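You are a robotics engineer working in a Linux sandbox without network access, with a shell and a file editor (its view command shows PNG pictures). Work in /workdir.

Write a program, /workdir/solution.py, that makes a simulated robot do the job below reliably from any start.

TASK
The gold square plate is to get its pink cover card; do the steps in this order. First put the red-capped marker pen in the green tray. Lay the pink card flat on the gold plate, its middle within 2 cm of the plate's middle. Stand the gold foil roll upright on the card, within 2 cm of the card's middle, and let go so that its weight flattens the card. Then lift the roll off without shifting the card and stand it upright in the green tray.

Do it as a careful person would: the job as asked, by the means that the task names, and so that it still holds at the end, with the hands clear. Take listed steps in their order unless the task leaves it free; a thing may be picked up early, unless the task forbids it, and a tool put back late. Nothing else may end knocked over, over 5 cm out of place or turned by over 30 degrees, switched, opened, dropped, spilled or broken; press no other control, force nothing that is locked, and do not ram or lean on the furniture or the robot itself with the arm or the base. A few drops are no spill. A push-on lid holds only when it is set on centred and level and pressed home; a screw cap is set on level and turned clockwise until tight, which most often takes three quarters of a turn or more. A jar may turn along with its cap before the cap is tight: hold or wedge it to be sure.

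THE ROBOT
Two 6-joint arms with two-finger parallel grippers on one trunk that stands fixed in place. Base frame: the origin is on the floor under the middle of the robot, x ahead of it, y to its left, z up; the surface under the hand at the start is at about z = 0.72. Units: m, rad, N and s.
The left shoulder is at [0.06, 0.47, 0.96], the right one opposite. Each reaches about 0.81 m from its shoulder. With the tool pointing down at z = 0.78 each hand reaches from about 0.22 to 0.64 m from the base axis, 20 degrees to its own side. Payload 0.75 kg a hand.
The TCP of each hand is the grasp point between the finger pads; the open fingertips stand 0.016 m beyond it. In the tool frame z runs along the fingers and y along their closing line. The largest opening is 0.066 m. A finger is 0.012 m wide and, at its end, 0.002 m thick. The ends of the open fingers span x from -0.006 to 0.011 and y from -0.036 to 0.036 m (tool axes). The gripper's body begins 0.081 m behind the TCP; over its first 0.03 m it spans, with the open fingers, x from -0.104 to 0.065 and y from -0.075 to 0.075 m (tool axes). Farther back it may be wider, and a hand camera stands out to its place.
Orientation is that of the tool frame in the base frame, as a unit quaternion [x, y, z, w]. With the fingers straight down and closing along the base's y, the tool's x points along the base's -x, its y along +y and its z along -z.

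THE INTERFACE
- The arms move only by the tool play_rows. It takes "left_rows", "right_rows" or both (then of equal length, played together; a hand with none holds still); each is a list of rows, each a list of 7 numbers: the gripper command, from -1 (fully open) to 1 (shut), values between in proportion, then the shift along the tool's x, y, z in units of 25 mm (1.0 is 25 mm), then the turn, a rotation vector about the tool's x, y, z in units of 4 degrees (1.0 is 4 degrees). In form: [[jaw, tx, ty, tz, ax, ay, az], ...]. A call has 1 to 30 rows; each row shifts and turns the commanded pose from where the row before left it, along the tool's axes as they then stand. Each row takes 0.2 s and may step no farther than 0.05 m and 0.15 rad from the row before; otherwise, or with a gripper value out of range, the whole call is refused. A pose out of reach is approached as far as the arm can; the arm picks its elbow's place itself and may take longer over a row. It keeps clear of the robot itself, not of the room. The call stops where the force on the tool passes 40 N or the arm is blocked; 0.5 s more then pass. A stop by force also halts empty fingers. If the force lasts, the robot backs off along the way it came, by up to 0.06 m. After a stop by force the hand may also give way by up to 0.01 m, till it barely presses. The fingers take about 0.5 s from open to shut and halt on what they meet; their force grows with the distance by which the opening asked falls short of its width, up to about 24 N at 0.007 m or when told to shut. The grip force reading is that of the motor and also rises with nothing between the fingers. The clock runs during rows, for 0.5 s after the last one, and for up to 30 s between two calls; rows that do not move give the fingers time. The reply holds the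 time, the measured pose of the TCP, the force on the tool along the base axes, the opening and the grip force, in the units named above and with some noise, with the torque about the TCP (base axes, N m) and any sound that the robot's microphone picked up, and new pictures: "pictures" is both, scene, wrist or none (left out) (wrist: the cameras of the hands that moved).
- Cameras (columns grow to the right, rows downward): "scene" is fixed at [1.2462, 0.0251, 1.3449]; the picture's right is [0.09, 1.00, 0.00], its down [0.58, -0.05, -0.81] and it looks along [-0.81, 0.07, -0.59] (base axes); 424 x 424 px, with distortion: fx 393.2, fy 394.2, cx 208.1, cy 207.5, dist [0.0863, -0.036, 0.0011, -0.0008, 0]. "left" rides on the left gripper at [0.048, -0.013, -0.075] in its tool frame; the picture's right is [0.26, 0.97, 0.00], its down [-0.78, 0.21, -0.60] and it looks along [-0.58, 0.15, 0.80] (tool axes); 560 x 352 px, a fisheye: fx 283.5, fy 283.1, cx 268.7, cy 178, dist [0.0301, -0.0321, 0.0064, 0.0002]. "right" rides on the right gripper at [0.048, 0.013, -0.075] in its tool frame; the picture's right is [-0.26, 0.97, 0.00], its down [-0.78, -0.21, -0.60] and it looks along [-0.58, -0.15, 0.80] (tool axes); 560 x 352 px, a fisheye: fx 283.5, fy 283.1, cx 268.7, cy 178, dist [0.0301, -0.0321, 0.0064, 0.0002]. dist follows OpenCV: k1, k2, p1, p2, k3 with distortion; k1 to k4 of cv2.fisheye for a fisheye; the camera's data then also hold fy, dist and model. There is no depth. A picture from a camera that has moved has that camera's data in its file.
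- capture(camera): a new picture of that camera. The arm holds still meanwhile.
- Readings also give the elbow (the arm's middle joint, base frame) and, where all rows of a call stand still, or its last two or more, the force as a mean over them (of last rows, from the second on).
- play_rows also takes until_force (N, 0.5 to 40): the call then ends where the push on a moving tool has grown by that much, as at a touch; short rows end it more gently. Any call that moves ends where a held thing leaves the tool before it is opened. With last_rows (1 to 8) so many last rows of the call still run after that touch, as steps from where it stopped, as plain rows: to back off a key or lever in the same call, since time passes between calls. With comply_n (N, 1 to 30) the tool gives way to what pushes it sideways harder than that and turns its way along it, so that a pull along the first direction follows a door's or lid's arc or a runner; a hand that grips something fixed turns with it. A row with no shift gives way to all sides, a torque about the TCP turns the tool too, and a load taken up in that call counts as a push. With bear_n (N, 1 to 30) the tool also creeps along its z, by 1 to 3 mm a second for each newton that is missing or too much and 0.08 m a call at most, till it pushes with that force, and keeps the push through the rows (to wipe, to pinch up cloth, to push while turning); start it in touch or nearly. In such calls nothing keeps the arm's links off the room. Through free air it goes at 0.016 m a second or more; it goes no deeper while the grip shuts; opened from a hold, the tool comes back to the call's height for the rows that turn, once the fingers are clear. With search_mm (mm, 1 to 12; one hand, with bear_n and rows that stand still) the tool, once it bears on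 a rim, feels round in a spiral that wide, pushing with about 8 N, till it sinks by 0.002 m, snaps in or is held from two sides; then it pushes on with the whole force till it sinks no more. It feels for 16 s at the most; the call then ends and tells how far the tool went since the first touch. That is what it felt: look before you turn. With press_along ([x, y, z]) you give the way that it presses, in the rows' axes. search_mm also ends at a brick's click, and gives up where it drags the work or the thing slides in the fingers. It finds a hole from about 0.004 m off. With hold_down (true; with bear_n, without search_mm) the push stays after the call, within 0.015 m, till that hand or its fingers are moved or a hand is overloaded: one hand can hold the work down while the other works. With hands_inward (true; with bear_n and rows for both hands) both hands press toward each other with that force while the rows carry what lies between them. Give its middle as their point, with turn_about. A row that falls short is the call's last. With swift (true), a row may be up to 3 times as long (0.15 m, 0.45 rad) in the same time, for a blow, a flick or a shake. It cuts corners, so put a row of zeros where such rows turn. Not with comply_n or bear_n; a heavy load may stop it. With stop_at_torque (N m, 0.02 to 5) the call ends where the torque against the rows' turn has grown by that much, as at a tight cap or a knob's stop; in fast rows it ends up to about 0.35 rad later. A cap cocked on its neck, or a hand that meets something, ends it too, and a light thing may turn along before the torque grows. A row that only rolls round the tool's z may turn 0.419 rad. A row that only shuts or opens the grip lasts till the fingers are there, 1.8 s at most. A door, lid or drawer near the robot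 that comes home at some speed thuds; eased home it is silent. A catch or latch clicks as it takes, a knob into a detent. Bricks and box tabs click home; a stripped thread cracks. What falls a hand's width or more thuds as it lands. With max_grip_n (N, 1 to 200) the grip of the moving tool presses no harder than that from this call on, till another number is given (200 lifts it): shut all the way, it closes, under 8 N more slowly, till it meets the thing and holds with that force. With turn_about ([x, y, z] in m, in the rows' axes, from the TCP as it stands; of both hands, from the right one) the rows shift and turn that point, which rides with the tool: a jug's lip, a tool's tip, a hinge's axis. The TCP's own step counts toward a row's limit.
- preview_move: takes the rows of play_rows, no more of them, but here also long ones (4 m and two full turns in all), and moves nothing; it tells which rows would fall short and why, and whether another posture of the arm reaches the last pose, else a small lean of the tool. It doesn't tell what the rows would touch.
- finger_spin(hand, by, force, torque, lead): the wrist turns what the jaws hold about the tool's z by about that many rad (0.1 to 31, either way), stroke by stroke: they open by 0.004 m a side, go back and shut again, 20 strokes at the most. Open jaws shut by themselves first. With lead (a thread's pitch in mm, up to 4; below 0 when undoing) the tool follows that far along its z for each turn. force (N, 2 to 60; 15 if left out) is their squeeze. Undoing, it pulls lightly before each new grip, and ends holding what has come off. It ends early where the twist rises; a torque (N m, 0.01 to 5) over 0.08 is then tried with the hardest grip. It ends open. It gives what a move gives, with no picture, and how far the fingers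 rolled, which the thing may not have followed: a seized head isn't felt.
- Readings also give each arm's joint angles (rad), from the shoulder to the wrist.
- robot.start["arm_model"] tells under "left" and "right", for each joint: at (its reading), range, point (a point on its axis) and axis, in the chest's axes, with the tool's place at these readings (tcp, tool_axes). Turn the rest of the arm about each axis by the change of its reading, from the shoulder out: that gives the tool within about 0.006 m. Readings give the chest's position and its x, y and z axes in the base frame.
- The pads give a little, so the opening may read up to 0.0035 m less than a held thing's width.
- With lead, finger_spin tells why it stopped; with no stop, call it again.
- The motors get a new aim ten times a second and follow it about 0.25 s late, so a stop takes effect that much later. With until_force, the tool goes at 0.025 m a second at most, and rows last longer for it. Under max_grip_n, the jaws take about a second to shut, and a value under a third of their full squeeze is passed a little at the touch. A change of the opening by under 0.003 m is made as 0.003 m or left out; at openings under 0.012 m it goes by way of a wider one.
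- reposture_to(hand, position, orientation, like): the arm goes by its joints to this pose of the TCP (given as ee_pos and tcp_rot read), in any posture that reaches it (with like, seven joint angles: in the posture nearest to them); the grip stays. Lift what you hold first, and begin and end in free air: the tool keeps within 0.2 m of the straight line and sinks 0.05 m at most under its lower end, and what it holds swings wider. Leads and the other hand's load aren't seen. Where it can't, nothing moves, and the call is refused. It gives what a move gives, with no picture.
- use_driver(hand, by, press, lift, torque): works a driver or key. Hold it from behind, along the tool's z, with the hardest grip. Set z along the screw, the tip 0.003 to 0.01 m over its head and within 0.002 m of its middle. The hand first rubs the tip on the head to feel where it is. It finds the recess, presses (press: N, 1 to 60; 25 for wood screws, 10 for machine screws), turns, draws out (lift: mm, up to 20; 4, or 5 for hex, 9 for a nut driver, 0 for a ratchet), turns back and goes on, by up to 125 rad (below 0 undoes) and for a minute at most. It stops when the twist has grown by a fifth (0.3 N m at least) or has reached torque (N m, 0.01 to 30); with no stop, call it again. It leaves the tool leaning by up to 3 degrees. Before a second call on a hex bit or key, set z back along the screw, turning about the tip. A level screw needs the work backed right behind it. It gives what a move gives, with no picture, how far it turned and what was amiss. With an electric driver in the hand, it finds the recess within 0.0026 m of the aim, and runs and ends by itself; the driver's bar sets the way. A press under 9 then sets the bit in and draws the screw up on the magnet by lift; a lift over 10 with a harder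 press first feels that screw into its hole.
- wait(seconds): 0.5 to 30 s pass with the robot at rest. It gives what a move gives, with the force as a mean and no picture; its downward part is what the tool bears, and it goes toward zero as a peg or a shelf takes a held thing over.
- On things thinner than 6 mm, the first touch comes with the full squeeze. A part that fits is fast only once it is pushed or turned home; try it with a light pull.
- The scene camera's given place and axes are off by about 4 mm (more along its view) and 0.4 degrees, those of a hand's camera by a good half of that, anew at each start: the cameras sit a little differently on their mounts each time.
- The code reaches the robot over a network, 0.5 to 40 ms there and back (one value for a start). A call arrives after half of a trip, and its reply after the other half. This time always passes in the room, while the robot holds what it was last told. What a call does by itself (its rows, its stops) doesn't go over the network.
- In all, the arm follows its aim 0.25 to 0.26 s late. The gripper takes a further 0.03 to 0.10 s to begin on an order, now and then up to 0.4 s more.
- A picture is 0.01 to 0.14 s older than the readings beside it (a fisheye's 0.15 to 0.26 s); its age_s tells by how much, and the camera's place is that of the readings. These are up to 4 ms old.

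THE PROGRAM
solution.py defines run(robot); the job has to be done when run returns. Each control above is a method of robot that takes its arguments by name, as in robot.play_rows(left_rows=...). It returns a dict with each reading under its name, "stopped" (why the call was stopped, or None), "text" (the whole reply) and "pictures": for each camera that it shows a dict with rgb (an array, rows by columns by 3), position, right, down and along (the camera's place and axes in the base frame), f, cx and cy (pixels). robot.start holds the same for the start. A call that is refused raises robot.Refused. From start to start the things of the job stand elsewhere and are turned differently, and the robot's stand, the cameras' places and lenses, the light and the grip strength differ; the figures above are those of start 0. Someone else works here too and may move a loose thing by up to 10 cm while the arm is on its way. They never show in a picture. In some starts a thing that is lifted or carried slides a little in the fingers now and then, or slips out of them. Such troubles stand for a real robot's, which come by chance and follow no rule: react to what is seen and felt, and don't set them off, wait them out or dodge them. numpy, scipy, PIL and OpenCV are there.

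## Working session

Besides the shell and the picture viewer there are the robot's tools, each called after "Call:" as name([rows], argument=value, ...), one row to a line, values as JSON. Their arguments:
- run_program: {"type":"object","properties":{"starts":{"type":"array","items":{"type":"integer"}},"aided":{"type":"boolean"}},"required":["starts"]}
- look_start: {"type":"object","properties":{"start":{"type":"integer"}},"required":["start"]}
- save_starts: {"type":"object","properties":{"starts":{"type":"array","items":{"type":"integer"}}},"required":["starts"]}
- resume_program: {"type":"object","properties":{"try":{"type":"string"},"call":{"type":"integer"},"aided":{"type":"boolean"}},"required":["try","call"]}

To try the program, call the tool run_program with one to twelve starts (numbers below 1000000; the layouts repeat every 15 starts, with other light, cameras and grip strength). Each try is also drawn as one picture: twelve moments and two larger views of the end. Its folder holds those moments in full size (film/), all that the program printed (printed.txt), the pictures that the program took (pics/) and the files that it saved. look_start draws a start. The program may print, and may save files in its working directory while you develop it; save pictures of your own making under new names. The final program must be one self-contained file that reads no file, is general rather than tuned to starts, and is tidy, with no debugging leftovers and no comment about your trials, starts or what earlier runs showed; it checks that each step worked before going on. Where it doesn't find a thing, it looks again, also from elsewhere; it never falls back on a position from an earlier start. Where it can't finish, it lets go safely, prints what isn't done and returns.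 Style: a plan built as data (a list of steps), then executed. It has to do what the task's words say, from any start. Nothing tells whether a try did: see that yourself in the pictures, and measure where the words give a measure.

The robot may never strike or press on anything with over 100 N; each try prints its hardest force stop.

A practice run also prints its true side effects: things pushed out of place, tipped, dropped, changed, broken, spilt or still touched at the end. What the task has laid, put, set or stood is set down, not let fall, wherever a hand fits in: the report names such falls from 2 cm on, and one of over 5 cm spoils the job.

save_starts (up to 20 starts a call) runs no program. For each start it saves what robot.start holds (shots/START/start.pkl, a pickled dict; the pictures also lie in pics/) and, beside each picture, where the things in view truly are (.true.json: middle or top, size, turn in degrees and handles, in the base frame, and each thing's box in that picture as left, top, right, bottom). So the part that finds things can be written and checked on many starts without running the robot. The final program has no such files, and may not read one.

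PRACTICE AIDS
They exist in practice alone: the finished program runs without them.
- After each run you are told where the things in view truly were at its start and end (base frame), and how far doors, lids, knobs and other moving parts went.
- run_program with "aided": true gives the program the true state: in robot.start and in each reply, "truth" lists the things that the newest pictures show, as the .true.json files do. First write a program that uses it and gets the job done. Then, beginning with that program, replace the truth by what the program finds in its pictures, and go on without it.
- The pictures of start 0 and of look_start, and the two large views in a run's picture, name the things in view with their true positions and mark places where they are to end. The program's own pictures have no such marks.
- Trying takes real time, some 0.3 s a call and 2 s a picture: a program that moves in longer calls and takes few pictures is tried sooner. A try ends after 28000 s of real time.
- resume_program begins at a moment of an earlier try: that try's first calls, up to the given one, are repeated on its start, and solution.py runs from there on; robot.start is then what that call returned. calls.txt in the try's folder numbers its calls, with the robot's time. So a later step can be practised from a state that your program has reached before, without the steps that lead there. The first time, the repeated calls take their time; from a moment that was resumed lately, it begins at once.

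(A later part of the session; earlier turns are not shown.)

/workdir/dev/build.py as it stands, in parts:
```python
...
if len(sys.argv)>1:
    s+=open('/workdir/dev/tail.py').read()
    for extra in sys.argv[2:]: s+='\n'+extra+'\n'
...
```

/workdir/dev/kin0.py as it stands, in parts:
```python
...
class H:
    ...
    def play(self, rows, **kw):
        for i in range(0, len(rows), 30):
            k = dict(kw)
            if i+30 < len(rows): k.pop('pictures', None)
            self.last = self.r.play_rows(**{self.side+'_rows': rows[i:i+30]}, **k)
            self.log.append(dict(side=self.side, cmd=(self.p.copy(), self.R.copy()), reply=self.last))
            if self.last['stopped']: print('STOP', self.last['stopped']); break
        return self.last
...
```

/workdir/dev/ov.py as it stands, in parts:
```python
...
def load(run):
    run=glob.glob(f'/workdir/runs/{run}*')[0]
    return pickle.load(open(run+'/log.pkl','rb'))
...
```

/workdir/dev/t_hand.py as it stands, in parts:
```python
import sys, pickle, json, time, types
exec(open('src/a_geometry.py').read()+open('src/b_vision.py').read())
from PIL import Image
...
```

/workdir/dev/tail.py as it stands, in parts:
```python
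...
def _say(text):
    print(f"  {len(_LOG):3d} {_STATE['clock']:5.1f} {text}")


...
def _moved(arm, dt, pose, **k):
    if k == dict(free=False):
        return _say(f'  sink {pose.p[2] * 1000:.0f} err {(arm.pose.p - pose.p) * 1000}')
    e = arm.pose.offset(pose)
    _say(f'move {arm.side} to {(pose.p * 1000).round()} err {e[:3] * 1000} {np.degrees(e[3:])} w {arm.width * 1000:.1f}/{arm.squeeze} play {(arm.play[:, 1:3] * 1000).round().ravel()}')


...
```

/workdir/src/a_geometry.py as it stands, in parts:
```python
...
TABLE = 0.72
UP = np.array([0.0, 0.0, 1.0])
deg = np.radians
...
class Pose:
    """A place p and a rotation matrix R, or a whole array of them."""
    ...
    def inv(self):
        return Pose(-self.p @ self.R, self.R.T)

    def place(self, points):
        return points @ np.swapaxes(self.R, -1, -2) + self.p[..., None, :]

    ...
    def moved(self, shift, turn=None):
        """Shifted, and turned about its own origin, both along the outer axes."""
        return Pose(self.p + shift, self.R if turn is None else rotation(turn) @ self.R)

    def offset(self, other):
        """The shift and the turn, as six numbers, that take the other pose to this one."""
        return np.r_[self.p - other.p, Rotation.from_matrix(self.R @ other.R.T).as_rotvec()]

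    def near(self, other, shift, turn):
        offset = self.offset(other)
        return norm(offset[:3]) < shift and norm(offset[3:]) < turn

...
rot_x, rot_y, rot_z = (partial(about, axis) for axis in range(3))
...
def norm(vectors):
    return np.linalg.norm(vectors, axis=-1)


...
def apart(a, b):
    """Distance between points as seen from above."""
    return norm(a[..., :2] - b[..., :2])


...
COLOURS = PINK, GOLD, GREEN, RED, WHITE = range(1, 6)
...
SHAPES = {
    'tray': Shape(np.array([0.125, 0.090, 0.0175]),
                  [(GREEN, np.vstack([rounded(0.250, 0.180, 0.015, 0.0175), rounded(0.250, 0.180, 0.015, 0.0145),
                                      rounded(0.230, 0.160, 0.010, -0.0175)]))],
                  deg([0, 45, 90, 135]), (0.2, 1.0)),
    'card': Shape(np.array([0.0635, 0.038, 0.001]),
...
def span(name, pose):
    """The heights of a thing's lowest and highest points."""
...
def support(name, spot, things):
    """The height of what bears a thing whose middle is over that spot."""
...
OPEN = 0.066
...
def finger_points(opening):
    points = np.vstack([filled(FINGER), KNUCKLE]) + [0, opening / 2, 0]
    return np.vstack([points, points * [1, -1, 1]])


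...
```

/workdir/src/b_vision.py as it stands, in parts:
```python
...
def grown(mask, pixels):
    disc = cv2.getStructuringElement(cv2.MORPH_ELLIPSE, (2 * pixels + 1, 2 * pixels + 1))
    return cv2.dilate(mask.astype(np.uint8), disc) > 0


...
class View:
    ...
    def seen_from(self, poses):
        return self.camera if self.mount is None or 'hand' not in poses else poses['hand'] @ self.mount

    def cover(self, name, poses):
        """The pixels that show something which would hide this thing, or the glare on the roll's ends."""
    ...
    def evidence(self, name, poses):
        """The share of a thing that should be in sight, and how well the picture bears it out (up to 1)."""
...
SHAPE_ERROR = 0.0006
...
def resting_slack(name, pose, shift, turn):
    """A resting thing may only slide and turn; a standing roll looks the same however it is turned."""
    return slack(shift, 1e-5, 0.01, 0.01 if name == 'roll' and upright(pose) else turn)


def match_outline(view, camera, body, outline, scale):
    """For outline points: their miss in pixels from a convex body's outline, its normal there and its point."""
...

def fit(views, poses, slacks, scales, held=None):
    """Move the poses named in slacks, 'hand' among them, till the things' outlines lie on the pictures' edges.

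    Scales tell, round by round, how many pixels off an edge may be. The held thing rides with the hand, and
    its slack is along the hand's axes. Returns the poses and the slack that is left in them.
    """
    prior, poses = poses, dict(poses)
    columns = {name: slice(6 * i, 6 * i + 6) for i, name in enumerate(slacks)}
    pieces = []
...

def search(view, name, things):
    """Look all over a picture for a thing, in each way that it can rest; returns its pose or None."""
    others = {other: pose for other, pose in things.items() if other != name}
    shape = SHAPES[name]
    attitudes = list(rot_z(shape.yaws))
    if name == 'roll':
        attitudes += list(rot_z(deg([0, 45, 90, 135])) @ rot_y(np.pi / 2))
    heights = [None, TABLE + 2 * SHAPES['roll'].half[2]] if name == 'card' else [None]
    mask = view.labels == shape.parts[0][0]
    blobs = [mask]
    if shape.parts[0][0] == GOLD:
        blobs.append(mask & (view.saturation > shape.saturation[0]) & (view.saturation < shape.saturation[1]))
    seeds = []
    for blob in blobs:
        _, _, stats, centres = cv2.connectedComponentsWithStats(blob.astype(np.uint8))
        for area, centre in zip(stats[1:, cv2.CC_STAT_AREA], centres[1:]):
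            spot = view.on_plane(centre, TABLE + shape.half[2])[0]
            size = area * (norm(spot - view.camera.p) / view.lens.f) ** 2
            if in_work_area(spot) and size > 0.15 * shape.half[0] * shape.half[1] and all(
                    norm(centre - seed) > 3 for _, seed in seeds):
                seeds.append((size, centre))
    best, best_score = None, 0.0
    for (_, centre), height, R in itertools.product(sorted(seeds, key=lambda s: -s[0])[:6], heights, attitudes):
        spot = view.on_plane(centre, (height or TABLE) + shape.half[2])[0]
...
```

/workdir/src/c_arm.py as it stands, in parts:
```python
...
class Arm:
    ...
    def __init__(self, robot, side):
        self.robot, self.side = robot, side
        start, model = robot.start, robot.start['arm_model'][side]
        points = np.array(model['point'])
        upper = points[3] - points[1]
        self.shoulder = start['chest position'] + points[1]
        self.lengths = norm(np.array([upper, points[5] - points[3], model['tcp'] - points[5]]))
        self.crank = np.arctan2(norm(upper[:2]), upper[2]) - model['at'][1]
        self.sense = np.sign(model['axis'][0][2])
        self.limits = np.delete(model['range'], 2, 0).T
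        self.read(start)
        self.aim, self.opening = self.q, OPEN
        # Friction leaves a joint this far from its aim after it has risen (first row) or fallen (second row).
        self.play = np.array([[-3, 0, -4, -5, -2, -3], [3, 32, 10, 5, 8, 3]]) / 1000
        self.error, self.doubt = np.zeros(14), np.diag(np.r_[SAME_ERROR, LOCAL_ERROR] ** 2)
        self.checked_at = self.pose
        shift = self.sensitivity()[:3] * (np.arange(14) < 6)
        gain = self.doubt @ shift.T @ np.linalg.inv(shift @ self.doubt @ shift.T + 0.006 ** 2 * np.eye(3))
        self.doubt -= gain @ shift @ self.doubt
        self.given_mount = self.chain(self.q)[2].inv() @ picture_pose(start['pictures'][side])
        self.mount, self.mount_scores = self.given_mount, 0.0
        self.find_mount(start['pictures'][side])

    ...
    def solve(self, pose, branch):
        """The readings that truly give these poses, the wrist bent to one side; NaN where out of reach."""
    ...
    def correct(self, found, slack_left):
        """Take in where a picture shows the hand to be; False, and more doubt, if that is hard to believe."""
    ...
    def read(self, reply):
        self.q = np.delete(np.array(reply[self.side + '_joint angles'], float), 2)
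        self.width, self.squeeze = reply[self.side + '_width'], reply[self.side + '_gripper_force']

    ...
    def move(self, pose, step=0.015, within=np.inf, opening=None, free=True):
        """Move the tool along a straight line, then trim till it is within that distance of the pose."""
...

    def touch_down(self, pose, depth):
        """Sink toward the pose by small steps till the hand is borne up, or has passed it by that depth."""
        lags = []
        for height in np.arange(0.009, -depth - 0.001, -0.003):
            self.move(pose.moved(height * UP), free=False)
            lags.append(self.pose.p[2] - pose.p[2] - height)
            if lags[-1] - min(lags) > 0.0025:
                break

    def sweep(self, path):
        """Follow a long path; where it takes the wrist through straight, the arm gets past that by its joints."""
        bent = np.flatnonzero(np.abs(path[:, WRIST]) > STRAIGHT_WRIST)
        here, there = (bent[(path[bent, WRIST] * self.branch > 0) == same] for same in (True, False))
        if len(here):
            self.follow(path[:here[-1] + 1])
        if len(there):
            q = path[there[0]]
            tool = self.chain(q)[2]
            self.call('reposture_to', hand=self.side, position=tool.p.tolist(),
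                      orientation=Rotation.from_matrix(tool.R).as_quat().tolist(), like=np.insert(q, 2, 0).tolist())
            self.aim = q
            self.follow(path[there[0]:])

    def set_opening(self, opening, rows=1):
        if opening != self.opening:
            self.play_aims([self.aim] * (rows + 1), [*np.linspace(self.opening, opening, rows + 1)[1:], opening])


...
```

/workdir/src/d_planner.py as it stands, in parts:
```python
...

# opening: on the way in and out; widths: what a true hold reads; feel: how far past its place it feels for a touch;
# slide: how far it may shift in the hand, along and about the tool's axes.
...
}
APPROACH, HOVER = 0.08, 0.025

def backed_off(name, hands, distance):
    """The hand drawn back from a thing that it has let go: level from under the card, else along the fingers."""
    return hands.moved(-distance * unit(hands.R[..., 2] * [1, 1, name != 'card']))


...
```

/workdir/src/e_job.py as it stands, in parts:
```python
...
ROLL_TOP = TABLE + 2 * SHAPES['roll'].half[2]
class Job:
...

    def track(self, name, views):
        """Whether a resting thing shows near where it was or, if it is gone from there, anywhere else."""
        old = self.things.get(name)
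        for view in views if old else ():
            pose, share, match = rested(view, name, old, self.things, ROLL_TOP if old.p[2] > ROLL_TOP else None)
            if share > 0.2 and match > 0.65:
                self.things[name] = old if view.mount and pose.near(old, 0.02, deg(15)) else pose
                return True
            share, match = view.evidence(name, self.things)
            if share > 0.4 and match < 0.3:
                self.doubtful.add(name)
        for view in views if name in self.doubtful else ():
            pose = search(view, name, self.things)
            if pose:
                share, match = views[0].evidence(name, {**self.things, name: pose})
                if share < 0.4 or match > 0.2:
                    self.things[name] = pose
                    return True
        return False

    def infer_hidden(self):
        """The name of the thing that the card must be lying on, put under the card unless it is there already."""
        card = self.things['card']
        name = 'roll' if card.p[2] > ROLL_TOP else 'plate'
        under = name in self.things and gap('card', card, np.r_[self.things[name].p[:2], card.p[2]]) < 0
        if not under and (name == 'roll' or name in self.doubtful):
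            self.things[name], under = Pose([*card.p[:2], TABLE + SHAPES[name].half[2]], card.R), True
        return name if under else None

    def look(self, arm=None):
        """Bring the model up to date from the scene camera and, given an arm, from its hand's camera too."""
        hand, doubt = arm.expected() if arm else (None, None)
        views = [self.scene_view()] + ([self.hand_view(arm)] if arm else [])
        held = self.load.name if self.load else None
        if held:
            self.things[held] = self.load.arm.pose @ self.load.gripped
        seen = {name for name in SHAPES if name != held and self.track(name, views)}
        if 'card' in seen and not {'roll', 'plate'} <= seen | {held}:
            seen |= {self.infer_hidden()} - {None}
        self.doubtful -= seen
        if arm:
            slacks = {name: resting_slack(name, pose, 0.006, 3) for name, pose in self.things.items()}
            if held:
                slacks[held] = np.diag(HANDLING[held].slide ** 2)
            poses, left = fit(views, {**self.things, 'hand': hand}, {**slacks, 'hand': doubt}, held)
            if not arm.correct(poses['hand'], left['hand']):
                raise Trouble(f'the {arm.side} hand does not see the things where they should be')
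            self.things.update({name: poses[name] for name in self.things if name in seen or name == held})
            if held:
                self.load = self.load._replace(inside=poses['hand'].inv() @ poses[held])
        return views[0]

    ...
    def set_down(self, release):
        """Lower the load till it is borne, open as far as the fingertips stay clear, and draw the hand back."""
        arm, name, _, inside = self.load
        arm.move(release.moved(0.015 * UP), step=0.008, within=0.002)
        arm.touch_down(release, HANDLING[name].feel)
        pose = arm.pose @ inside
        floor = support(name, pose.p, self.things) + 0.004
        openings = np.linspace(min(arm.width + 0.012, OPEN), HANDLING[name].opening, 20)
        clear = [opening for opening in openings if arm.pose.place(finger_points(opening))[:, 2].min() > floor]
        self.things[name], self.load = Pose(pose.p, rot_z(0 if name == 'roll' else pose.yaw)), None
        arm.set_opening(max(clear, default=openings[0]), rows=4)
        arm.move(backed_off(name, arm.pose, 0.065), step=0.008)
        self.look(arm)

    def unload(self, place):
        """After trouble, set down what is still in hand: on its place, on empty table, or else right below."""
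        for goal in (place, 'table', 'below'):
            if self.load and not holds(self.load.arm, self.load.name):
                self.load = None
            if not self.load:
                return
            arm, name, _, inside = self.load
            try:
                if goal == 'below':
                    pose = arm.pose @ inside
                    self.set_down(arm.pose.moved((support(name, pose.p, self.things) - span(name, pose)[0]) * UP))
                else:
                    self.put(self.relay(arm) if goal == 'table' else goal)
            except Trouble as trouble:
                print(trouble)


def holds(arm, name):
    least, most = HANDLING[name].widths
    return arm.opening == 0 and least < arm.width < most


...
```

```bash
cd /workdir && python3 - <<'E'
p='src/b_vision.py'; s=open(p).read()
old=s[s.index("def fit(views"):s.index("def search(view")]
new='''def fit(views, prior, slacks, scales, held=None, start=None):
    """Move the poses named in slacks, 'hand' among them, till the things' outlines lie on the pictures' edges.

    Scales tell, round by round, how many mm off an edge may be. The held thing rides with the hand, and its
    slack is along the hand's axes. Returns the poses and the slack that is left in them.
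    """
    poses = dict(start or prior)
    columns = {name: slice(6 * i, 6 * i + 6) for i, name in enumerate(slacks)}
    pieces = []
    for view, colour in itertools.product(views, COLOURS):
        parts = [(name, points) for name in poses if name in SHAPES for tint, points in SHAPES[name].parts
                 if tint == colour]
        if view.outlines[colour] and parts and ('hand' in slacks or any(name in slacks for name, _ in parts)):
            beside = view.outlines[colour].beside
            pieces.append((view, colour, [(name, points, ~view.cover(name, poses)[beside]) for name, points in parts]))
    for scale in scales:
        normal_matrix, gradient = np.zeros((6 * len(slacks),) * 2), np.zeros(6 * len(slacks))
        for name, spread in slacks.items():
            expected, axes = prior[name], np.eye(3)
            if name == held:
                expected, axes = poses['hand'] @ prior['hand'].inv() @ expected, poses['hand'].R
            axes = np.kron(np.eye(2), axes)
            weight = axes @ np.linalg.inv(spread) @ axes.T
            normal_matrix[columns[name], columns[name]] = weight
            gradient[columns[name]] = weight @ poses[name].offset(expected)
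        for view, colour, parts in pieces:
            camera = view.seen_from(poses)
            widths = np.clip([0.001 * scale * view.lens.f / norm(poses[name].p - camera.p) for name, _, _ in parts],
                             2 if view.mount else 1, 40)
            matches = [match_outline(view, camera, poses[name].place(points), view.outlines[colour], width)
                       for (name, points, _), width in zip(parts, widths)]
            owner = np.argmin([distance for _, distance, _, _ in matches], 0)
            for i, ((name, _, usable), (miss, distance, normal, point), width) in enumerate(zip(parts, matches, widths)):
                weight = np.where((owner == i) & usable, np.maximum(1 - (distance / (2.5 * width)) ** 2, 0) ** 2, 0)
                magnified = view.lens.f / norm(point - camera.p)
                weight *= min(1.0, (8 if view.mount else 2) / (weight.sum() + 1e-9))
                weight /= max(1.0, width / 4) ** 2 + (SHAPE_ERROR * magnified) ** 2
                push = -normal * magnified[:, None]
                jacobian = np.zeros((len(miss), len(gradient)))
                for mover, share in ((name, 1), ('hand', (name == held) - (view.mount is not None))):
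                    if mover in slacks:
                        jacobian[:, columns[mover]] = share * np.c_[push, np.cross(point - poses[mover].p, push)]
                normal_matrix += jacobian.T @ (jacobian * weight[:, None])
                gradient += jacobian.T @ (miss * weight)
        step, hand = -np.linalg.solve(normal_matrix, gradient), poses.get('hand')
        for name in slacks:
            poses[name] = poses[name].moved(step[columns[name]][:3], step[columns[name]][3:])
        if held and 'hand' in slacks:
            poses[held] = poses['hand'] @ hand.inv() @ poses[held]
    covariance = np.linalg.inv(normal_matrix)
    return poses, {name: covariance[part, part] for name, part in columns.items()}


def set_on(height, name, pose):
    return pose.moved((height - span(name, pose)[0]) * UP)


def rested(view, name, pose, things, height=None):
    """Fit a thing that rests on something, from a guess; returns its pose, share in sight and match."""
    for scales in ((22, 15, 9, 6, 4, 2, 2), (4, 3, 2, 2)):
        pose = set_on(height or support(name, pose.p, things), name, pose)
        pose = fit([view], {**things, name: pose}, {name: resting_slack(name, pose, 0.05, 60)}, scales)[0][name]
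    return (pose, *view.evidence(name, {**things, name: pose}))


'''
s=s.replace(old,new)
s=s.replace('''    seeds = []
    for blob in blobs:
        _, _, stats, centres = cv2.connectedComponentsWithStats(blob.astype(np.uint8))
''','''    if name == 'card':
        blobs.append(grown(mask, int(0.035 * view.lens.f / norm(view.camera.p - [0.5, 0, TABLE]))))
    seeds = []
    for blob in blobs:
        _, _, stats, centres = cv2.connectedComponentsWithStats(blob.astype(np.uint8))
''')
open(p,'w').write(s)

p='src/e_job.py'; s=open(p).read()
old=s[s.index("    def track(self"):s.index("    def infer_hidden")]
new='''    def track(self, name, views):
        """Whether a resting thing shows near where it was or, if it does not look right there, anywhere else."""
        old, amiss = self.things.get(name), False
        for view in views if old else ():
            pose, share, match = rested(view, name, old, self.things, ROLL_TOP if old.p[2] > ROLL_TOP else None)
            if share > 0.2 and match > 0.65:
                self.things[name] = old if view.mount and pose.near(old, 0.02, deg(15)) else pose
                return True
            share, match = view.evidence(name, self.things)
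            amiss |= share > 0.4 and view.mount is None
            if share > 0.4 and match < 0.3:
                self.doubtful.add(name)
        for view in views if name in self.doubtful else views[:amiss]:
            pose = search(view, name, self.things)
            if pose:
                share, match = views[0].evidence(name, {**self.things, name: pose})
                if share < 0.4 or match > 0.2:
                    self.things[name] = pose
                    return True
        return False

'''
s=s.replace(old,new)
old=s[s.index("            slacks = {name: resting_slack"):s.index("            if not arm.correct(")]
new='''            prior = {**self.things, 'hand': hand}
            moving = {'hand': doubt, **({held: np.diag(HANDLING[held].slide ** 2)} if held else {})}
            resting = {name: resting_slack(name, pose, 0.006, 3) for name, pose in self.things.items()}
            poses, _ = fit(views, prior, moving, (20, 15, 10, 7, 5, 4), held)
            poses, left = fit(views, prior, {**resting, **moving}, (4, 3, 2, 1.5, 1, 1), held, poses)
'''
s=s.replace(old,new)
s=s.replace('''        self.doubtful.add(name)
        arm.move(arm.pose.moved(HOVER * UP), step=0.01)
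''','''        self.doubtful.add(name)
        arm.bear(HANDLING[name].heft)
        arm.move(arm.pose.moved(HOVER * UP), step=0.01)
''')
old=s[s.index("        arm.move(release.moved(0.015 * UP)"):s.index("        arm.move(backed_off(name, arm.pose, 0.065)")]
new='''        arm.move(release.moved(0.012 * UP), step=0.008, within=0.002)
        arm.move(release.moved(-HANDLING[name].press * UP), step=0.004, free=False)
        pose = arm.pose @ inside
        floor = support(name, pose.p, self.things)
        openings = np.linspace(min(arm.width + 0.012, OPEN), HANDLING[name].opening, 20)
        clear = [opening for opening in openings if arm.pose.place(finger_points(opening))[:, 2].min() > floor + 0.004]
        self.things[name] = set_on(floor, name, Pose(pose.p, rot_z(0 if name == 'roll' else pose.yaw)))
        self.drop_load()
        arm.set_opening(max(clear, default=openings[0]), rows=4)
'''
s=s.replace(old,new)
s=s.replace('''    def unload(self, place):''','''    def drop_load(self):
        self.load.arm.bear(0.0)
        self.load = None

    def unload(self, place):''')
s=s.replace('''            if self.load and not holds(self.load.arm, self.load.name):
                self.load = None
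''','''            if self.load and not holds(self.load.arm, self.load.name):
                self.drop_load()
''')
s=s.replace("drop_load","forget_load")
open(p,'w').write(s)

p='src/c_arm.py'; s=open(p).read()
old=s[s.index("    def touch_down(self"):s.index("    def sweep(self")]
new='''    def bear(self, heft):
        """Allow for a load's weight in the joints' play."""
        sag = heft * apart(self.pose.p, self.shoulder) * np.array([[0, 25, 4, 0, 0, 0], [0, 50, 8, 0, 0, 0]]) / 1000
        self.play, self.sag = np.sort(self.play + sag - self.sag, 0), sag

'''
s=s.replace(old,new)
s=s.replace("[3, 32, 10, 5, 8, 3]]) / 1000\n","[3, 32, 10, 5, 8, 3]]) / 1000\n        self.sag = 0.0\n")
open(p,'w').write(s)

p='src/d_planner.py'; s=open(p).read()
old=s[s.index("# opening: on the way in"):s.index("APPROACH, HOVER")]
new='''# opening: on the way in and out; widths: what a true hold reads; heft: its weight, in rolls; press: how far past its
# place the soft arm is led to be sure that it is borne; slide: how far it may shift along and about the tool's axes.
Handling = namedtuple('Handling', 'grips attitudes opening widths heft press slide')
HANDLING = {
    'pen': Handling(pen_grips, partial(spun, angles=deg([0, -12, 12, -24, 24]), extra=[0, 0.4, 0.4, 1.2, 1.2]),
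                    0.040, (0.011, 0.022), 0.0, 0.001, np.r_[0.006, 0.0007, 0.003, deg([2, 8, 2])]),
    'card': Handling(card_grips, leaned,
                     OPEN, (0.0004, 0.0035), 0.0, 0.0, np.r_[0.005, 0.001, 0.005, deg([1.5, 6, 1.5])]),
    'roll': Handling(roll_grips, partial(spun, angles=deg([0, 180]), extra=[0, 0]),
                     OPEN, (0.048, 0.060), 1.0, 0.006, np.r_[0.005, 0.0007, 0.005, deg([1.5, 8, 1.5])]),
}
'''
s=s.replace(old,new)
open(p,'w').write(s)
p='dev/tail.py'; s=open(p).read()
s=s.replace('''    if k == dict(free=False):
        return _say(f'  sink {pose.p[2] * 1000:.0f} err {(arm.pose.p - pose.p) * 1000}')
''','')
open(p,'w').write(s)
E
python3 dev/replay.py 008_start0 | cut -c1-230 | head -70 & python3 dev/replay.py 008_start1 | cut -c1-230 > /tmp/r1.txt; wait; cat /tmp/r1.txt | tail -42
```

```text
  3 0.6s tray[1,1,1] card[-2,0,0] roll[-2,0,1] plate[0,0,1] pen[4,-1,0]
  7 0.3s tray[0,0,0] card[-1,-1,0] roll[-2,1,0] plate[1,2,1] pen[2,-2,0] | r [11.2 -1.1 -5.8] [-2.3 -0.4  1.8] loc [ 0.9  0.3 -0.3]
 10 0.2s tray[1,-1,1] card[-2,0,0] roll[-1,0,0] plate[1,3,1] pen[3,-2,0] | r [11.5 -1.1 -5.8] [-2.3 -0.4  1.7] loc [ 0.9  0.2 -0.3]
 14 0.2s tray[1,0,1] card[-2,0,0] roll[-2,0,0] plate[1,3,1] pen[3,-1,0] | r [11.5 -2.2 -6.3] [-2.4 -0.4  1.7] loc [ 0.8 -0.1 -0.3]
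 18 0.3s tray[1,2,1] card[-2,0,0] roll[-2,0,0] plate[0,0,1] pen[4,-1,0] | r [11.9 -2.5 -7.2] [-2.3 -0.1  1.7] loc [ 0.9 -0.  -0.7]
 22 0.2s tray[0,-1,1] card[-2,0,0] roll[-1,-1,1] plate[2,4,1] pen![3,-2,0] | r [11.3 -2.5 -6.7] [-2.5 -0.4  1.7] loc [ 0.6 -0.  -0.4] | slid [ 3.1 -0.5  0.7] [-0.5  0.3 -0.4] tilt 1/1
 25 0.2s tray[1,1,1] card[-2,0,0] roll[-2,0,1] plate[-1,0,1] pen![12,1,-3] | r [ 8.7  1.2 -1.4] [-2.2  0.2  0.9] loc [-0.8  1.8  2.1] | slid [-6.6  0.5  9.8] [ -1.8 -11.2  -4.9] tilt 12/4
 28 0.2s tray[1,1,1] card[-2,0,0] roll[-2,0,1] plate[0,1,1] pen![2,0,0] | r [ 8.4  1.  -2.6] [-2.2  0.4  1.1] loc [-0.5  1.2  1.5] | slid [1.  0.5 2. ] [-2.2 -3.6 -3.9] tilt 1/4
 38 0.2s tray[1,1,1] card[-2,0,0] roll[-2,0,1] plate[0,0,1] pen[2,0,0] | r [ 8.3  2.1 -1.3] [-2.2 -0.   1.2] loc [-0.8  1.9  2.3]
 41 0.1s tray[0,1,1] card[-2,0,0] roll[-2,0,1] plate[0,0,1] pen[1,0,0]
 48 0.4s tray[1,1,1] card[-1,-2,0] roll[-2,1,1] plate[0,0,1] pen[1,0,0] | l [ 4.6 15.6  8.4] [-2.8  0.4  2.5] loc [0.2 0.2 0.1]
 51 0.3s tray[1,1,1] card[-1,-2,0] roll[-2,1,1] plate[0,0,1] pen[1,0,0] | l [ 4.5 15.3  8.4] [-3.   0.6  2.4] loc [0.1 0.2 0.1]
 57 0.4s tray[1,1,1] card[-1,-2,0] roll[-2,1,1] plate[0,0,1] pen[1,0,0] | l [ 5.  15.8  8. ] [-2.8  0.7  2.4] loc [ 0.1  0.2 -0.1]
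 62 0.2s tray[1,1,1] card[-2,-1,0] roll[-3,1,1] plate[0,0,1] pen[1,0,0] | l [ 6.7 14.9  8.5] [-2.9  0.9  2.3] loc [ 0.5 -0.3  0.2]
 67 0.2s tray[0,1,1] card![-1,0,0] roll[-2,0,1] plate[0,0,1] pen[1,0,0] | l [ 5.9 14.8  9.9] [-2.9  1.   2.2] loc [ 0.3 -0.3  0.9] | slid [-2.   0.   1.9] [-0.3 -0.9 -0.6] tilt 11/11
 70 0.2s tray[-3,0,1] card![-1,1,0] roll[0,-1,1] plate[-1,2,1] pen[3,0,0] | l [10.2 14.4  5.3] [-2.4  1.6  3.6] loc [ 0.5  0.6 -0.2] | slid [ 0.3 -0.6  1.1] [ 0.3  0.5 -0.7] tilt 26/26
  3 0.6s tray[0,-6,1] card[0,2,0] roll[1,0,1] plate[-1,0,1] pen[-1,-2,0]
  7 0.3s tray[0,-6,1] card[1,3,0] roll[1,0,0] plate[-1,-2,1] pen[-1,-1,0] | r [-6.3  8.9 -4.6] [-1.9 -1.4  2.8] loc [-0.2  0.9 -0.3]
 11 0.2s tray[1,-6,1] card[1,3,0] roll[1,0,0] plate[-1,-2,1] pen[0,-1,0] | r [-7.4 10.4 -4.8] [-2.2 -1.3  3. ] loc [-0.3  1.  -0.4]
 15 0.1s tray[0,-6,1] card[0,2,0] roll[1,1,1] plate[-1,0,1] pen[-1,-1,0]
 18 0.3s tray[0,-5,1] card[1,2,0] roll[-1,0,0] plate[-2,-1,1] pen[-1,-1,0] | l [-0.9 12.8  3. ] [ 3.2 -2.8  2.7] loc [-0.2  0.8  0.1]
 21 0.2s tray[0,-6,1] card[0,2,0] roll[0,0,0] plate[-2,0,1] pen[-1,-1,0] | l [-1.4 13.3  3.1] [ 3.6 -2.7  2.7] loc [-0.2  0.8  0.4]
 26 0.2s tray[0,-6,1] card[0,2,0] roll[1,0,0] plate[-1,-1,1] pen[0,-1,0] | l [-0.6 14.3  0.5] [ 3.5 -2.6  2.3] loc [ 0.2  1.  -0.9]
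 29 0.2s tray[0,-6,1] card[0,2,0] roll[0,0,0] plate[-1,-1,1] pen[1,0,0] | l [ 0.4 14.6  0.9] [ 3.3 -2.9  2. ] loc [ 0.6  1.  -0.5]
 33 0.2s tray[0,-6,1] card[0,2,0] roll[1,1,1] plate[0,0,1] pen![0,0,0] | l [ 0.2 14.5  0.4] [ 3.3 -2.7  2.1] loc [ 0.4  0.8 -0.9] | slid [0.1 0.6 1.1] [ 0.7  4.2 -2.3] tilt 4/18
 37 0.3s tray[0,-6,1] card[0,2,0] roll[1,0,1] plate[-1,0,1] pen![-3,-7,-1] | l [-3.7  9.5 -5.3] [1.  0.4 2.4] loc [-0.1 -1.  -0.6] | slid [-2.9  1.5  3.4] [ 0.1 -2.5 -2. ] tilt 15/33
 40 0.2s tray[1,-7,1] card[0,2,0] roll[1,0,1] plate[-1,0,1] pen![-2,-8,1] | l [-3.1  7.6 -3.6] [0.5 0.2 2.2] loc [-0.  -1.7 -0.1] | slid [-2.   0.8  2.3] [ 0.3 -1.8 -1.9] tilt 1/20
 50 0.2s tray[-1,-6,1] card[0,2,0] roll[1,0,1] plate[-1,0,1] pen[-2,-7,0] | l [-3.1  7.5 -4.8] [0.7 0.1 2. ] loc [-0.1 -1.4 -1.1]
 54 0.1s tray[0,-5,1] card[0,2,0] roll[1,1,1] plate[-1,0,1] pen[-3,-8,0]
 60 0.2s tray[0,-6,1] card[2,0,0] roll[1,0,0] plate[-1,0,1] pen[-3,-8,0] | l [-4.3  0.3 -7.4] [-2.8  2.5 -2. ] loc [ 0.3  2.1 -0.7]
 63 0.4s tray[0,-5,1] card[2,1,0] roll[0,0,0] plate[-1,0,1] pen[-3,-8,0] | l [-4.3  1.1 -6.6] [-2.8  2.4 -1.9] loc [ 0.4  2.3 -0.1]
 67 0.3s tray[1,-5,1] card[4,1,0] roll[1,0,0] plate[0,0,1] pen[-3,-7,0] | l [ -5.2   1.1 -10.3] [-2.6  3.  -1.9] loc [-0.3  2.4 -2.9]
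 72 0.4s tray[0,-5,1] card[1,1,0] roll[0,1,0] plate[-1,0,1] pen[-3,-8,0] | l [-3.4  1.2 -8. ] [-2.5  2.8 -2. ] loc [ 0.9  2.3 -0.7]
 78 0.3s tray[0,-6,1] card![3,2,0] roll[2,0,0] plate[-1,0,1] pen[-3,-7,0] | l [-3.7  1.  -6.1] [-2.4  2.6 -1.9] loc [0.6 1.9 0.9] | slid [-1.9 -1.4  2.7] [ 0.7 -2.5  0.1] tilt 5/5
 81 0.2s tray[0,-6,1] card![-1,0,0] roll[2,-1,1] plate[-1,-2,1] pen[-3,-8,0] | l [-6.3  5.3 -5.4] [-0.9  3.3 -0.5] loc [0.3 0.9 1.2] | slid [ 0.7 -0.5 -0.2] [-0.7 -0.4  0.1] tilt 27/26Traceback (most recent call last):
  File "/workdir/dev/replay.py", line 48, in <module>
    else: replay(sys.argv[1],[int(a) for a in sys.argv[2:]],not sys.argv[2:])
          ~~~~~~^^^^^^^^^^^^^^^^^^^^^^^^^^^^^^^^^^^^^^^^^^^^^^^^^^^^^^^^^^^^^
  File "/workdir/dev/replay.py", line 29, in replay
    try: job.look(arm)
         ~~~~~~~~^^^^^
  File "<string>", line 1163, in look
  File "<string>", line 1138, in track
TypeError: slice indices must be integers or None or have an __index__ method
Traceback (most recent call last):
  File "/workdir/dev/replay.py", line 48, in <module>
    else: replay(sys.argv[1],[int(a) for a in sys.argv[2:]],not sys.argv[2:])
          ~~~~~~^^^^^^^^^^^^^^^^^^^^^^^^^^^^^^^^^^^^^^^^^^^^^^^^^^^^^^^^^^^^^
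  File "/workdir/dev/replay.py", line 29, in replay
    try: job.look(arm)
         ~~~~~~~~^^^^^
  File "<string>", line 1163, in look
  File "<string>", line 1138, in track
TypeError: slice indices must be integers or None or have an __index__ method
```

```bash
cd /workdir && sed -i "s/for view in views if name in self.doubtful else views\[:amiss\]:/for view in views if name in self.doubtful else views[:int(amiss)]:/" src/e_job.py && (python3 dev/replay.py 008_start0 | cut -c1-230 > /tmp/r0.txt & python3 dev/replay.py 008_start1 | cut -c1-230 > /tmp/r1.txt; wait; tail -n +17 /tmp/r0.txt | head -30; tail -n +20 /tmp/r1.txt); L=1 python3 dev/replay.py 008_start0 25 104 147 162
```

```text
 79 0.3s tray[-2,3,1] card[0,1,0] roll[-2,2,1] plate[-1,3,1] pen[4,0,0] | l [10.6 12.4  4.3] [-2.3  1.7  3.5] loc [ 0.4 -0.9 -0.8]
 84 0.1s tray[1,1,1] card[-1,1,0] roll[0,-1,1] plate[-1,3,1] pen[1,0,0]
 87 0.3s tray[1,2,1] card[-1,1,0] roll[-1,0,1] plate[0,1,1] pen[1,0,0] | l [2.2 8.1 3.5] [-3.1 -0.   3.5] loc [ 0.3 -1.   1.9]
 89 0.3s tray[1,1,1] card[-1,1,0] roll[-1,0,1] plate[1,1,1] pen[1,0,0] | l [2.5 7.8 3.7] [-3.1 -0.   3.5] loc [ 0.4 -1.2  2.1]
 92 0.3s tray[1,2,1] card[-1,1,0] roll[-1,0,1] plate[1,1,1] pen[1,0,0] | l [2.9 8.1 3.7] [-3.   0.   3.5] loc [ 0.5 -1.2  1.9]
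 95 0.3s tray[1,1,1] card[-1,1,0] roll[-1,0,1] plate[1,1,1] pen[1,0,0] | l [3.  8.5 2.5] [-3.1  0.   3.5] loc [ 0.5 -1.1  0.7]
101 0.2s tray[0,1,1] card[-1,1,0] roll![-2,0,-1] plate[1,1,1] pen[1,0,0] | l [3.  8.2 2.2] [-3.1  0.   3.5] loc [ 0.5 -1.1  0.6] | slid [-0.3  0.5 -1. ] [-0.3 -1.6  0.1] tilt 1/1
104 0.3s tray[0,1,1] card[-1,1,0] roll![-1,1,-3] plate[1,1,1] pen[1,0,0] | l [ 5.9  8.5 -0.1] [-3.   1.3  3.4] loc [ 0.3  0.6 -2.3] | slid [-0.9  0.6 -1.7] [-0.9 -2.7  0.4] tilt 1/2
107 0.2s tray[-1,-1,1] card[1,4,0] roll![0,1,-1] plate[0,1,1] pen[1,0,0] | l [6.3 7.  1.3] [-2.5  1.5  4.1] loc [ 0.6  1.2 -0.6] | slid [-0.4  0.6 -1.7] [-0.3 -1.2  0.1] tilt 10/11
110 0.2s tray[1,2,1] card[1,2,0] roll![0,1,-2] plate[-1,1,1] pen[1,0,0] | l [6.8 8.4 0.8] [-2.8  1.7  3.5] loc [ 0.2  1.1 -0.9] | slid [-0.5  0.6 -1.5] [-0.4 -1.1  0.2] tilt 0/1
120 0.4s tray[-1,-1,1] card[1,4,0] roll[1,1,0] plate[-1,2,1] pen[3,0,0] | l [6.3 8.8 2. ] [-2.8  2.2  4. ] loc [0.1 1.5 0.3]
122 0.1s tray[1,2,1] card[0,1,0] roll[2,2,1] plate[-1,2,1] pen[1,0,0]
125 0.4s tray[2,2,1] card[-1,3,0] roll[0,3,0] plate[-2,2,1] pen[2,-1,0] | l [6.7 9.6 3.2] [-2.7  2.3  3.9] loc [-0.   1.9  0.4]
128 0.1s tray[1,1,1] card[0,1,0] roll[1,2,1] plate[-2,2,1] pen[1,0,0]
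132 0.4s tray[1,1,1] card[1,1,0] roll[-1,1,0] plate[0,1,1] pen[1,0,0] | l [8.1 8.1 7.9] [-1.4  2.   3.8] loc [0.1 1.3 1.6]
134 0.4s tray[1,1,1] card[1,1,0] roll[-1,2,0] plate[0,1,1] pen[2,0,0] | l [8.  8.5 8.1] [-1.3  2.   3.7] loc [0.1 1.5 1.8]
137 0.4s tray[0,1,1] card[1,1,0] roll[-1,2,1] plate[0,2,1] pen[1,-1,0] | l [8.4 9.4 7.9] [-1.1  2.1  4. ] loc [-0.1  2.1  1.6]
140 0.4s tray[-3,5,1] card[0,3,0] roll[0,1,1] plate[0,2,1] pen[1,-1,0] | l [9.6 8.5 4.4] [-0.7  2.3  4.1] loc [ 0.4  1.3 -1.5]
144 0.4s tray[-3,5,1] card[0,3,0] roll![0,1,0] plate[0,2,0] pen[1,0,0] | l [9.9 7.9 5.5] [-0.9  2.1  3.9] loc [ 0.8  0.9 -0.5] | slid [-0.1  0.9 -1.1] [ 0.4  0.6 -0.6] tilt 3/2
147 0.5s tray[0,2,1] card[0,3,0] roll![1,2,-6] plate[0,2,0] pen[0,-1,0] | l [ 6.9 11.1  5.3] [-2.7  1.5  3.6] loc [-0.1  0.9  1. ] | slid [4.8 1.  7.3] [ 0.9  2.1 -1. ] tilt 4/2
162 0.4s tray[-3,-2,1] card[6,2,0] roll[0,3,0] plate[0,2,0] pen[2,-1,0] | l [ 7.5 14.1  5.5] [-2.6  1.   4.1] loc [-0.5  1.5  1.2]
164 0.3s tray[0,1,1] card[6,2,0] roll[1,1,0] plate[0,2,0] pen[1,0,0]
165 0.3s tray[0,1,1] card[-1,1,0] roll[1,1,0] plate[0,2,0] pen[1,0,0]
166 0.4s tray[1,1,1] card[-1,1,0] roll[1,1,0] plate[0,2,0] pen[1,0,0]
167 0.4s tray[1,1,1] card[-1,1,0] roll[1,1,0] plate[0,2,0] pen[1,0,0]
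 90 0.4s tray[0,-6,1] card[0,0,0] roll[2,-1,1] plate[-1,-1,1] pen[-3,-8,0] | l [-7.2  5.8 -6.5] [-1.   3.4 -0.5] loc [-0.3  1.3 -0.2]
 94 0.1s tray[0,-5,1] card[-2,1,0] roll[2,-1,1] plate[-1,-1,1] pen[-3,-7,0]
 97 0.3s tray[0,-6,1] card[-1,-1,0] roll[0,0,0] plate[0,0,1] pen[-3,-8,0] | l [-5.9 10.7 -0.5] [1.3 2.2 1.3] loc [0.8 0.7 4.2]
 99 0.3s tray[0,-5,1] card[-1,-1,0] roll[1,0,0] plate[-1,1,1] pen[-3,-8,0] | l [-5.9 10.8  0. ] [1.4 2.2 1.2] loc [0.8 0.7 4.6]
102 0.3s tray[0,-6,1] card[-1,-1,0] roll[1,0,1] plate[0,1,1] pen[-3,-8,0] | l [-6.6 10.6 -0.7] [1.3 2.3 1.1] loc [0.5 0.8 3.9]
105 0.4s tray[0,-6,1] card[-2,-1,0] roll[1,0,1] plate[0,1,1] pen[-3,-8,0] | l [-6.6 10.9 -1.1] [1.4 2.2 1. ] loc [0.7 1.1 3.5]
109 0.2s tray[0,-6,1] card[-1,-1,0] roll![0,2,-1] plate[0,1,1] pen[-3,-8,0] | l [-6.9 11.1 -2.6] [1.7 2.  1.1] loc [0.3 0.8 2. ] | slid [ 0.7  0.  -0.6] [-0.  -0.1  0. ] tilt 2/2
112 0.4s tray[-2,-5,1] card[-1,-1,0] roll![-1,0,-2] plate[0,1,1] pen[-3,-7,0] | l [-7.8 12.7 -2.4] [2.1 2.2 1.1] loc [-0.7  0.7  0.8] | slid [ 0.8 -0.1 -0.6] [-0.1 -1.2  0.1] tilt 2/1
124 0.4s tray[-2,-6,1] card[1,0,0] roll[-1,0,0] plate[0,1,1] pen[-2,-8,0] | l [-6.3 13.4  0.3] [2.4 2.3 1.8] loc [0.1 1.  3.3]
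127 0.1s tray[0,-6,1] card[1,0,0] roll[-1,0,0] plate[0,1,1] pen[-3,-7,0]
131 0.4s tray[-1,-5,1] card[1,0,0] roll[-1,0,0] plate[0,1,1] pen[-3,-8,0] | l [-7.6 12.6 -0.5] [2.5 3.4 0.8] loc [0.6 0.9 2.9]
133 0.4s tray[-1,-6,1] card[1,0,0] roll[-1,0,0] plate[0,1,1] pen[-3,-7,0] | l [-7.7 12.9 -0.5] [2.4 3.3 0.8] loc [0.6 1.1 3. ]
137 0.4s tray[-2,-5,1] card[1,0,0] roll[-1,1,0] plate[0,1,1] pen[-3,-8,0] | l [-8.  12.6  1.1] [2.1 3.  0.6] loc [0.5 1.1 4.1]
140 0.4s tray[0,-6,1] card[1,0,0] roll[-1,0,0] plate[0,1,1] pen[-3,-8,0] | l [-8.6 12.9 -0.1] [2.2 2.9 0.4] loc [0.2 1.6 2.8]
144 0.2s tray[0,-6,1] card[2,-5,0] roll![-1,0,0] plate[-1,3,1] pen[-3,-7,0] | l [-7.7 11.8  0.1] [2.2 2.7 0.3] loc [0.8 0.4 3. ] | slid [ 0.5  0.1 -1.1] [-0.1 -1.   0.1] tilt 1/1
148 0.2s tray[-2,-5,1] card[-2,1,0] roll![0,-5,-2] plate[-1,1,1] pen[-3,-7,0] | l [-7.7  9.2 -7. ] [1.4 1.4 1.1] loc [-0.6 -1.  -1.9] | slid [-1.   0.   0.4] [ 0.1 -0.5 -0.1] tilt 1/2
151 0.2s tray[0,-4,1] card[-2,1,0] roll![0,-4,-2] plate[-1,1,1] pen[-3,-8,0] | l [-8.6  8.5 -6.5] [1.3 1.6 1. ] loc [-1.  -1.3 -1.3] | slid [-0.8  0.1  0.4] [ 0.3 -0.4 -0.2] tilt 1/1
163 0.4s tray[-1,-7,1] card[-2,1,0] roll[-1,-7,0] plate[-1,0,1] pen[-3,-6,0] | l [-8.8  6.6 -4.1] [1.3 1.6 1.1] loc [-1.5 -2.2  0.3]
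165 0.1s tray[0,-6,1] card[-2,1,0] roll[-3,-5,1] plate[-1,0,1] pen[-3,-8,0]
168 0.4s tray[-1,-5,1] card[0,-1,0] roll[-3,-5,1] plate[0,-2,1] pen[-3,-8,0] | l [-1.4 16.   1. ] [2.6 0.2 3.3] loc [-0.1  0.9 -0.7]
172 0.3s tray[-2,-5,1] card[-2,1,0] roll[-3,-6,0] plate[0,-1,1] pen[-2,-7,0] | r [-4.1  3.4  0.4] [-2.4  0.7  2.6] loc [-0.8 -1.2  0.1]
175 0.4s tray[0,-6,1] card[-1,0,0] roll[-3,-5,1] plate[0,-1,1] pen[-3,-8,0] | l [-5.1 16.1  1.1] [2.4 1.4 3.1] loc [-0.3  0.7 -0.6]
177 0.3s tray[-2,-8,1] card[-2,1,0] roll[-2,-6,1] plate[0,0,1] pen[-3,-7,0] | r [-6.3  6.8  0.2] [-1.8  1.8  2.7] loc [-0.2 -0.  -0. ]
180 0.3s tray[-3,-5,1] card[-1,-1,0] roll[-1,-6,1] plate[0,-2,1] pen[-2,-8,0] | l [ 0.1 15.9  1.9] [ 2.4 -1.2  2.9] loc [-1.1  1.8  0.5]
184 0.4s tray[-4,-5,1] card[-1,0,0] roll[-3,-6,0] plate[0,-2,1] pen[-2,-7,0] | r [-1.7  3.4 -0.6] [-2.1 -0.5  2.8] loc [-0.8 -0.5 -0.3]
188 0.3s tray[0,-6,1] card[-1,0,0] roll[-3,-5,1] plate[0,-1,1] pen[-3,-8,0] | l [-8.1 14.1  1.4] [1.2 2.3 3. ] loc [-0.2  0.3 -0.2]
192 0.3s tray[0,-6,1] card[-2,1,0] roll[-3,-5,1] plate[0,-1,1] pen[-3,-8,0] | r [-7.3 10.2 -0.4] [-0.4  2.1  2.8] loc [-0. -0. -0.]
194 0.1s tray[0,-6,1] card[-2,1,0] roll[-2,-5,1] plate[0,-1,1] pen[-2,-8,0]
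197 0.3s tray[-3,-5,1] card[0,-2,0] roll[-1,-5,1] plate[0,-2,1] pen[-3,-7,0] | l [-1.4 17.2  1. ] [ 2.7 -0.   3. ] loc [-0.2  1.2 -0.4]
201 0.3s tray[-2,-5,1] card[-2,1,0] roll[-3,-6,0] plate[0,-1,1] pen[-2,-7,0] | r [-4.3  2.   1. ] [-2.3  0.6  2.6] loc [-0.4 -1.4  0.5]
204 0.3s tray[0,-6,1] card[-1,0,0] roll[-3,-5,1] plate[0,0,1] pen[-3,-8,0] | l [-4.8 16.8  1.1] [2.4 1.3 3. ] loc [-0.   0.7 -0.3]
206 0.3s tray[-3,-7,1] card[-2,1,0] roll[-2,-8,0] plate[0,0,1] pen[-3,-6,0] | r [-6.5  5.8 -0.1] [-1.7  1.6  2.8] loc [ 0.1 -0.2 -0.1]
209 0.3s tray[-3,-5,1] card[-1,-1,0] roll[-2,-5,1] plate[0,-2,1] pen[-2,-8,0] | l [-0.2 16.4  1.6] [ 2.4 -1.1  2.8] loc [-1.4  1.3  0.4]
213 0.4s tray[-5,-5,1] card[-1,0,0] roll[-4,-7,0] plate[-1,-2,1] pen[-2,-7,0] | r [-2.   2.3  0.2] [-2.2 -0.4  2.8] loc [-0.8 -0.4 -0.1]
217 0.4s tray[0,-6,1] card[-1,1,0] roll[-3,-5,1] plate[0,-2,1] pen[-3,-8,0] | l [-7.6 14.5  1.3] [1.1 2.3 3. ] loc [ 0.1  0.3 -0.1]
221 0.4s tray[0,-6,1] card[-2,1,0] roll[-3,-5,1] plate[0,-1,1] pen[-3,-8,0] | r [-7.3  9.1  0.1] [-0.3  2.2  2.8] loc [-0. -0. -0.]
223 0.1s tray[0,-6,1] card[-2,1,0] roll[-3,-5,1] plate[0,-1,1] pen[-3,-8,0]
226 0.3s tray[-4,-5,1] card[-1,-2,0] roll[-1,-5,1] plate[-1,-2,1] pen[-3,-8,0] | l [-1.3 17.9  0.7] [2.8 0.1 2.9] loc [-0.1  1.1 -0.6]
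230 0.4s tray[-1,-5,1] card[-2,1,0] roll[-3,-6,0] plate[0,-1,1] pen[-2,-7,0] | r [-4.8  1.7  1.4] [-2.2  0.7  2.7] loc [-0.5 -1.1  0.6]
 25 0.2s tray[1,1,1] card[-2,0,0] roll[-2,0,1] plate[-1,0,1] pen![12,1,-3] | r [ 8.7  1.2 -1.4] [-2.2  0.2  0.9] loc [-0.8  1.8  2.1] | slid [-6.6  0.5  9.8] [ -1.8 -11.2  -4.9] tilt 12/4
 28 0.2s tray[1,1,1] card[-2,0,0] roll[-2,0,1] plate[0,1,1] pen![2,0,0] | r [ 8.4  1.  -2.6] [-2.2  0.4  1.1] loc [-0.5  1.2  1.5] | slid [1.  0.5 2. ] [-2.2 -3.6 -3.9] tilt 1/4
147 0.3s tray[0,2,1] card[0,3,0] roll![1,2,-6] plate[0,2,0] pen[0,-1,0] | l [ 6.9 11.1  5.3] [-2.7  1.5  3.6] loc [-0.1  0.9  1. ] | slid [4.8 1.  7.3] [ 0.9  2.1 -1. ] tilt 4/2
```

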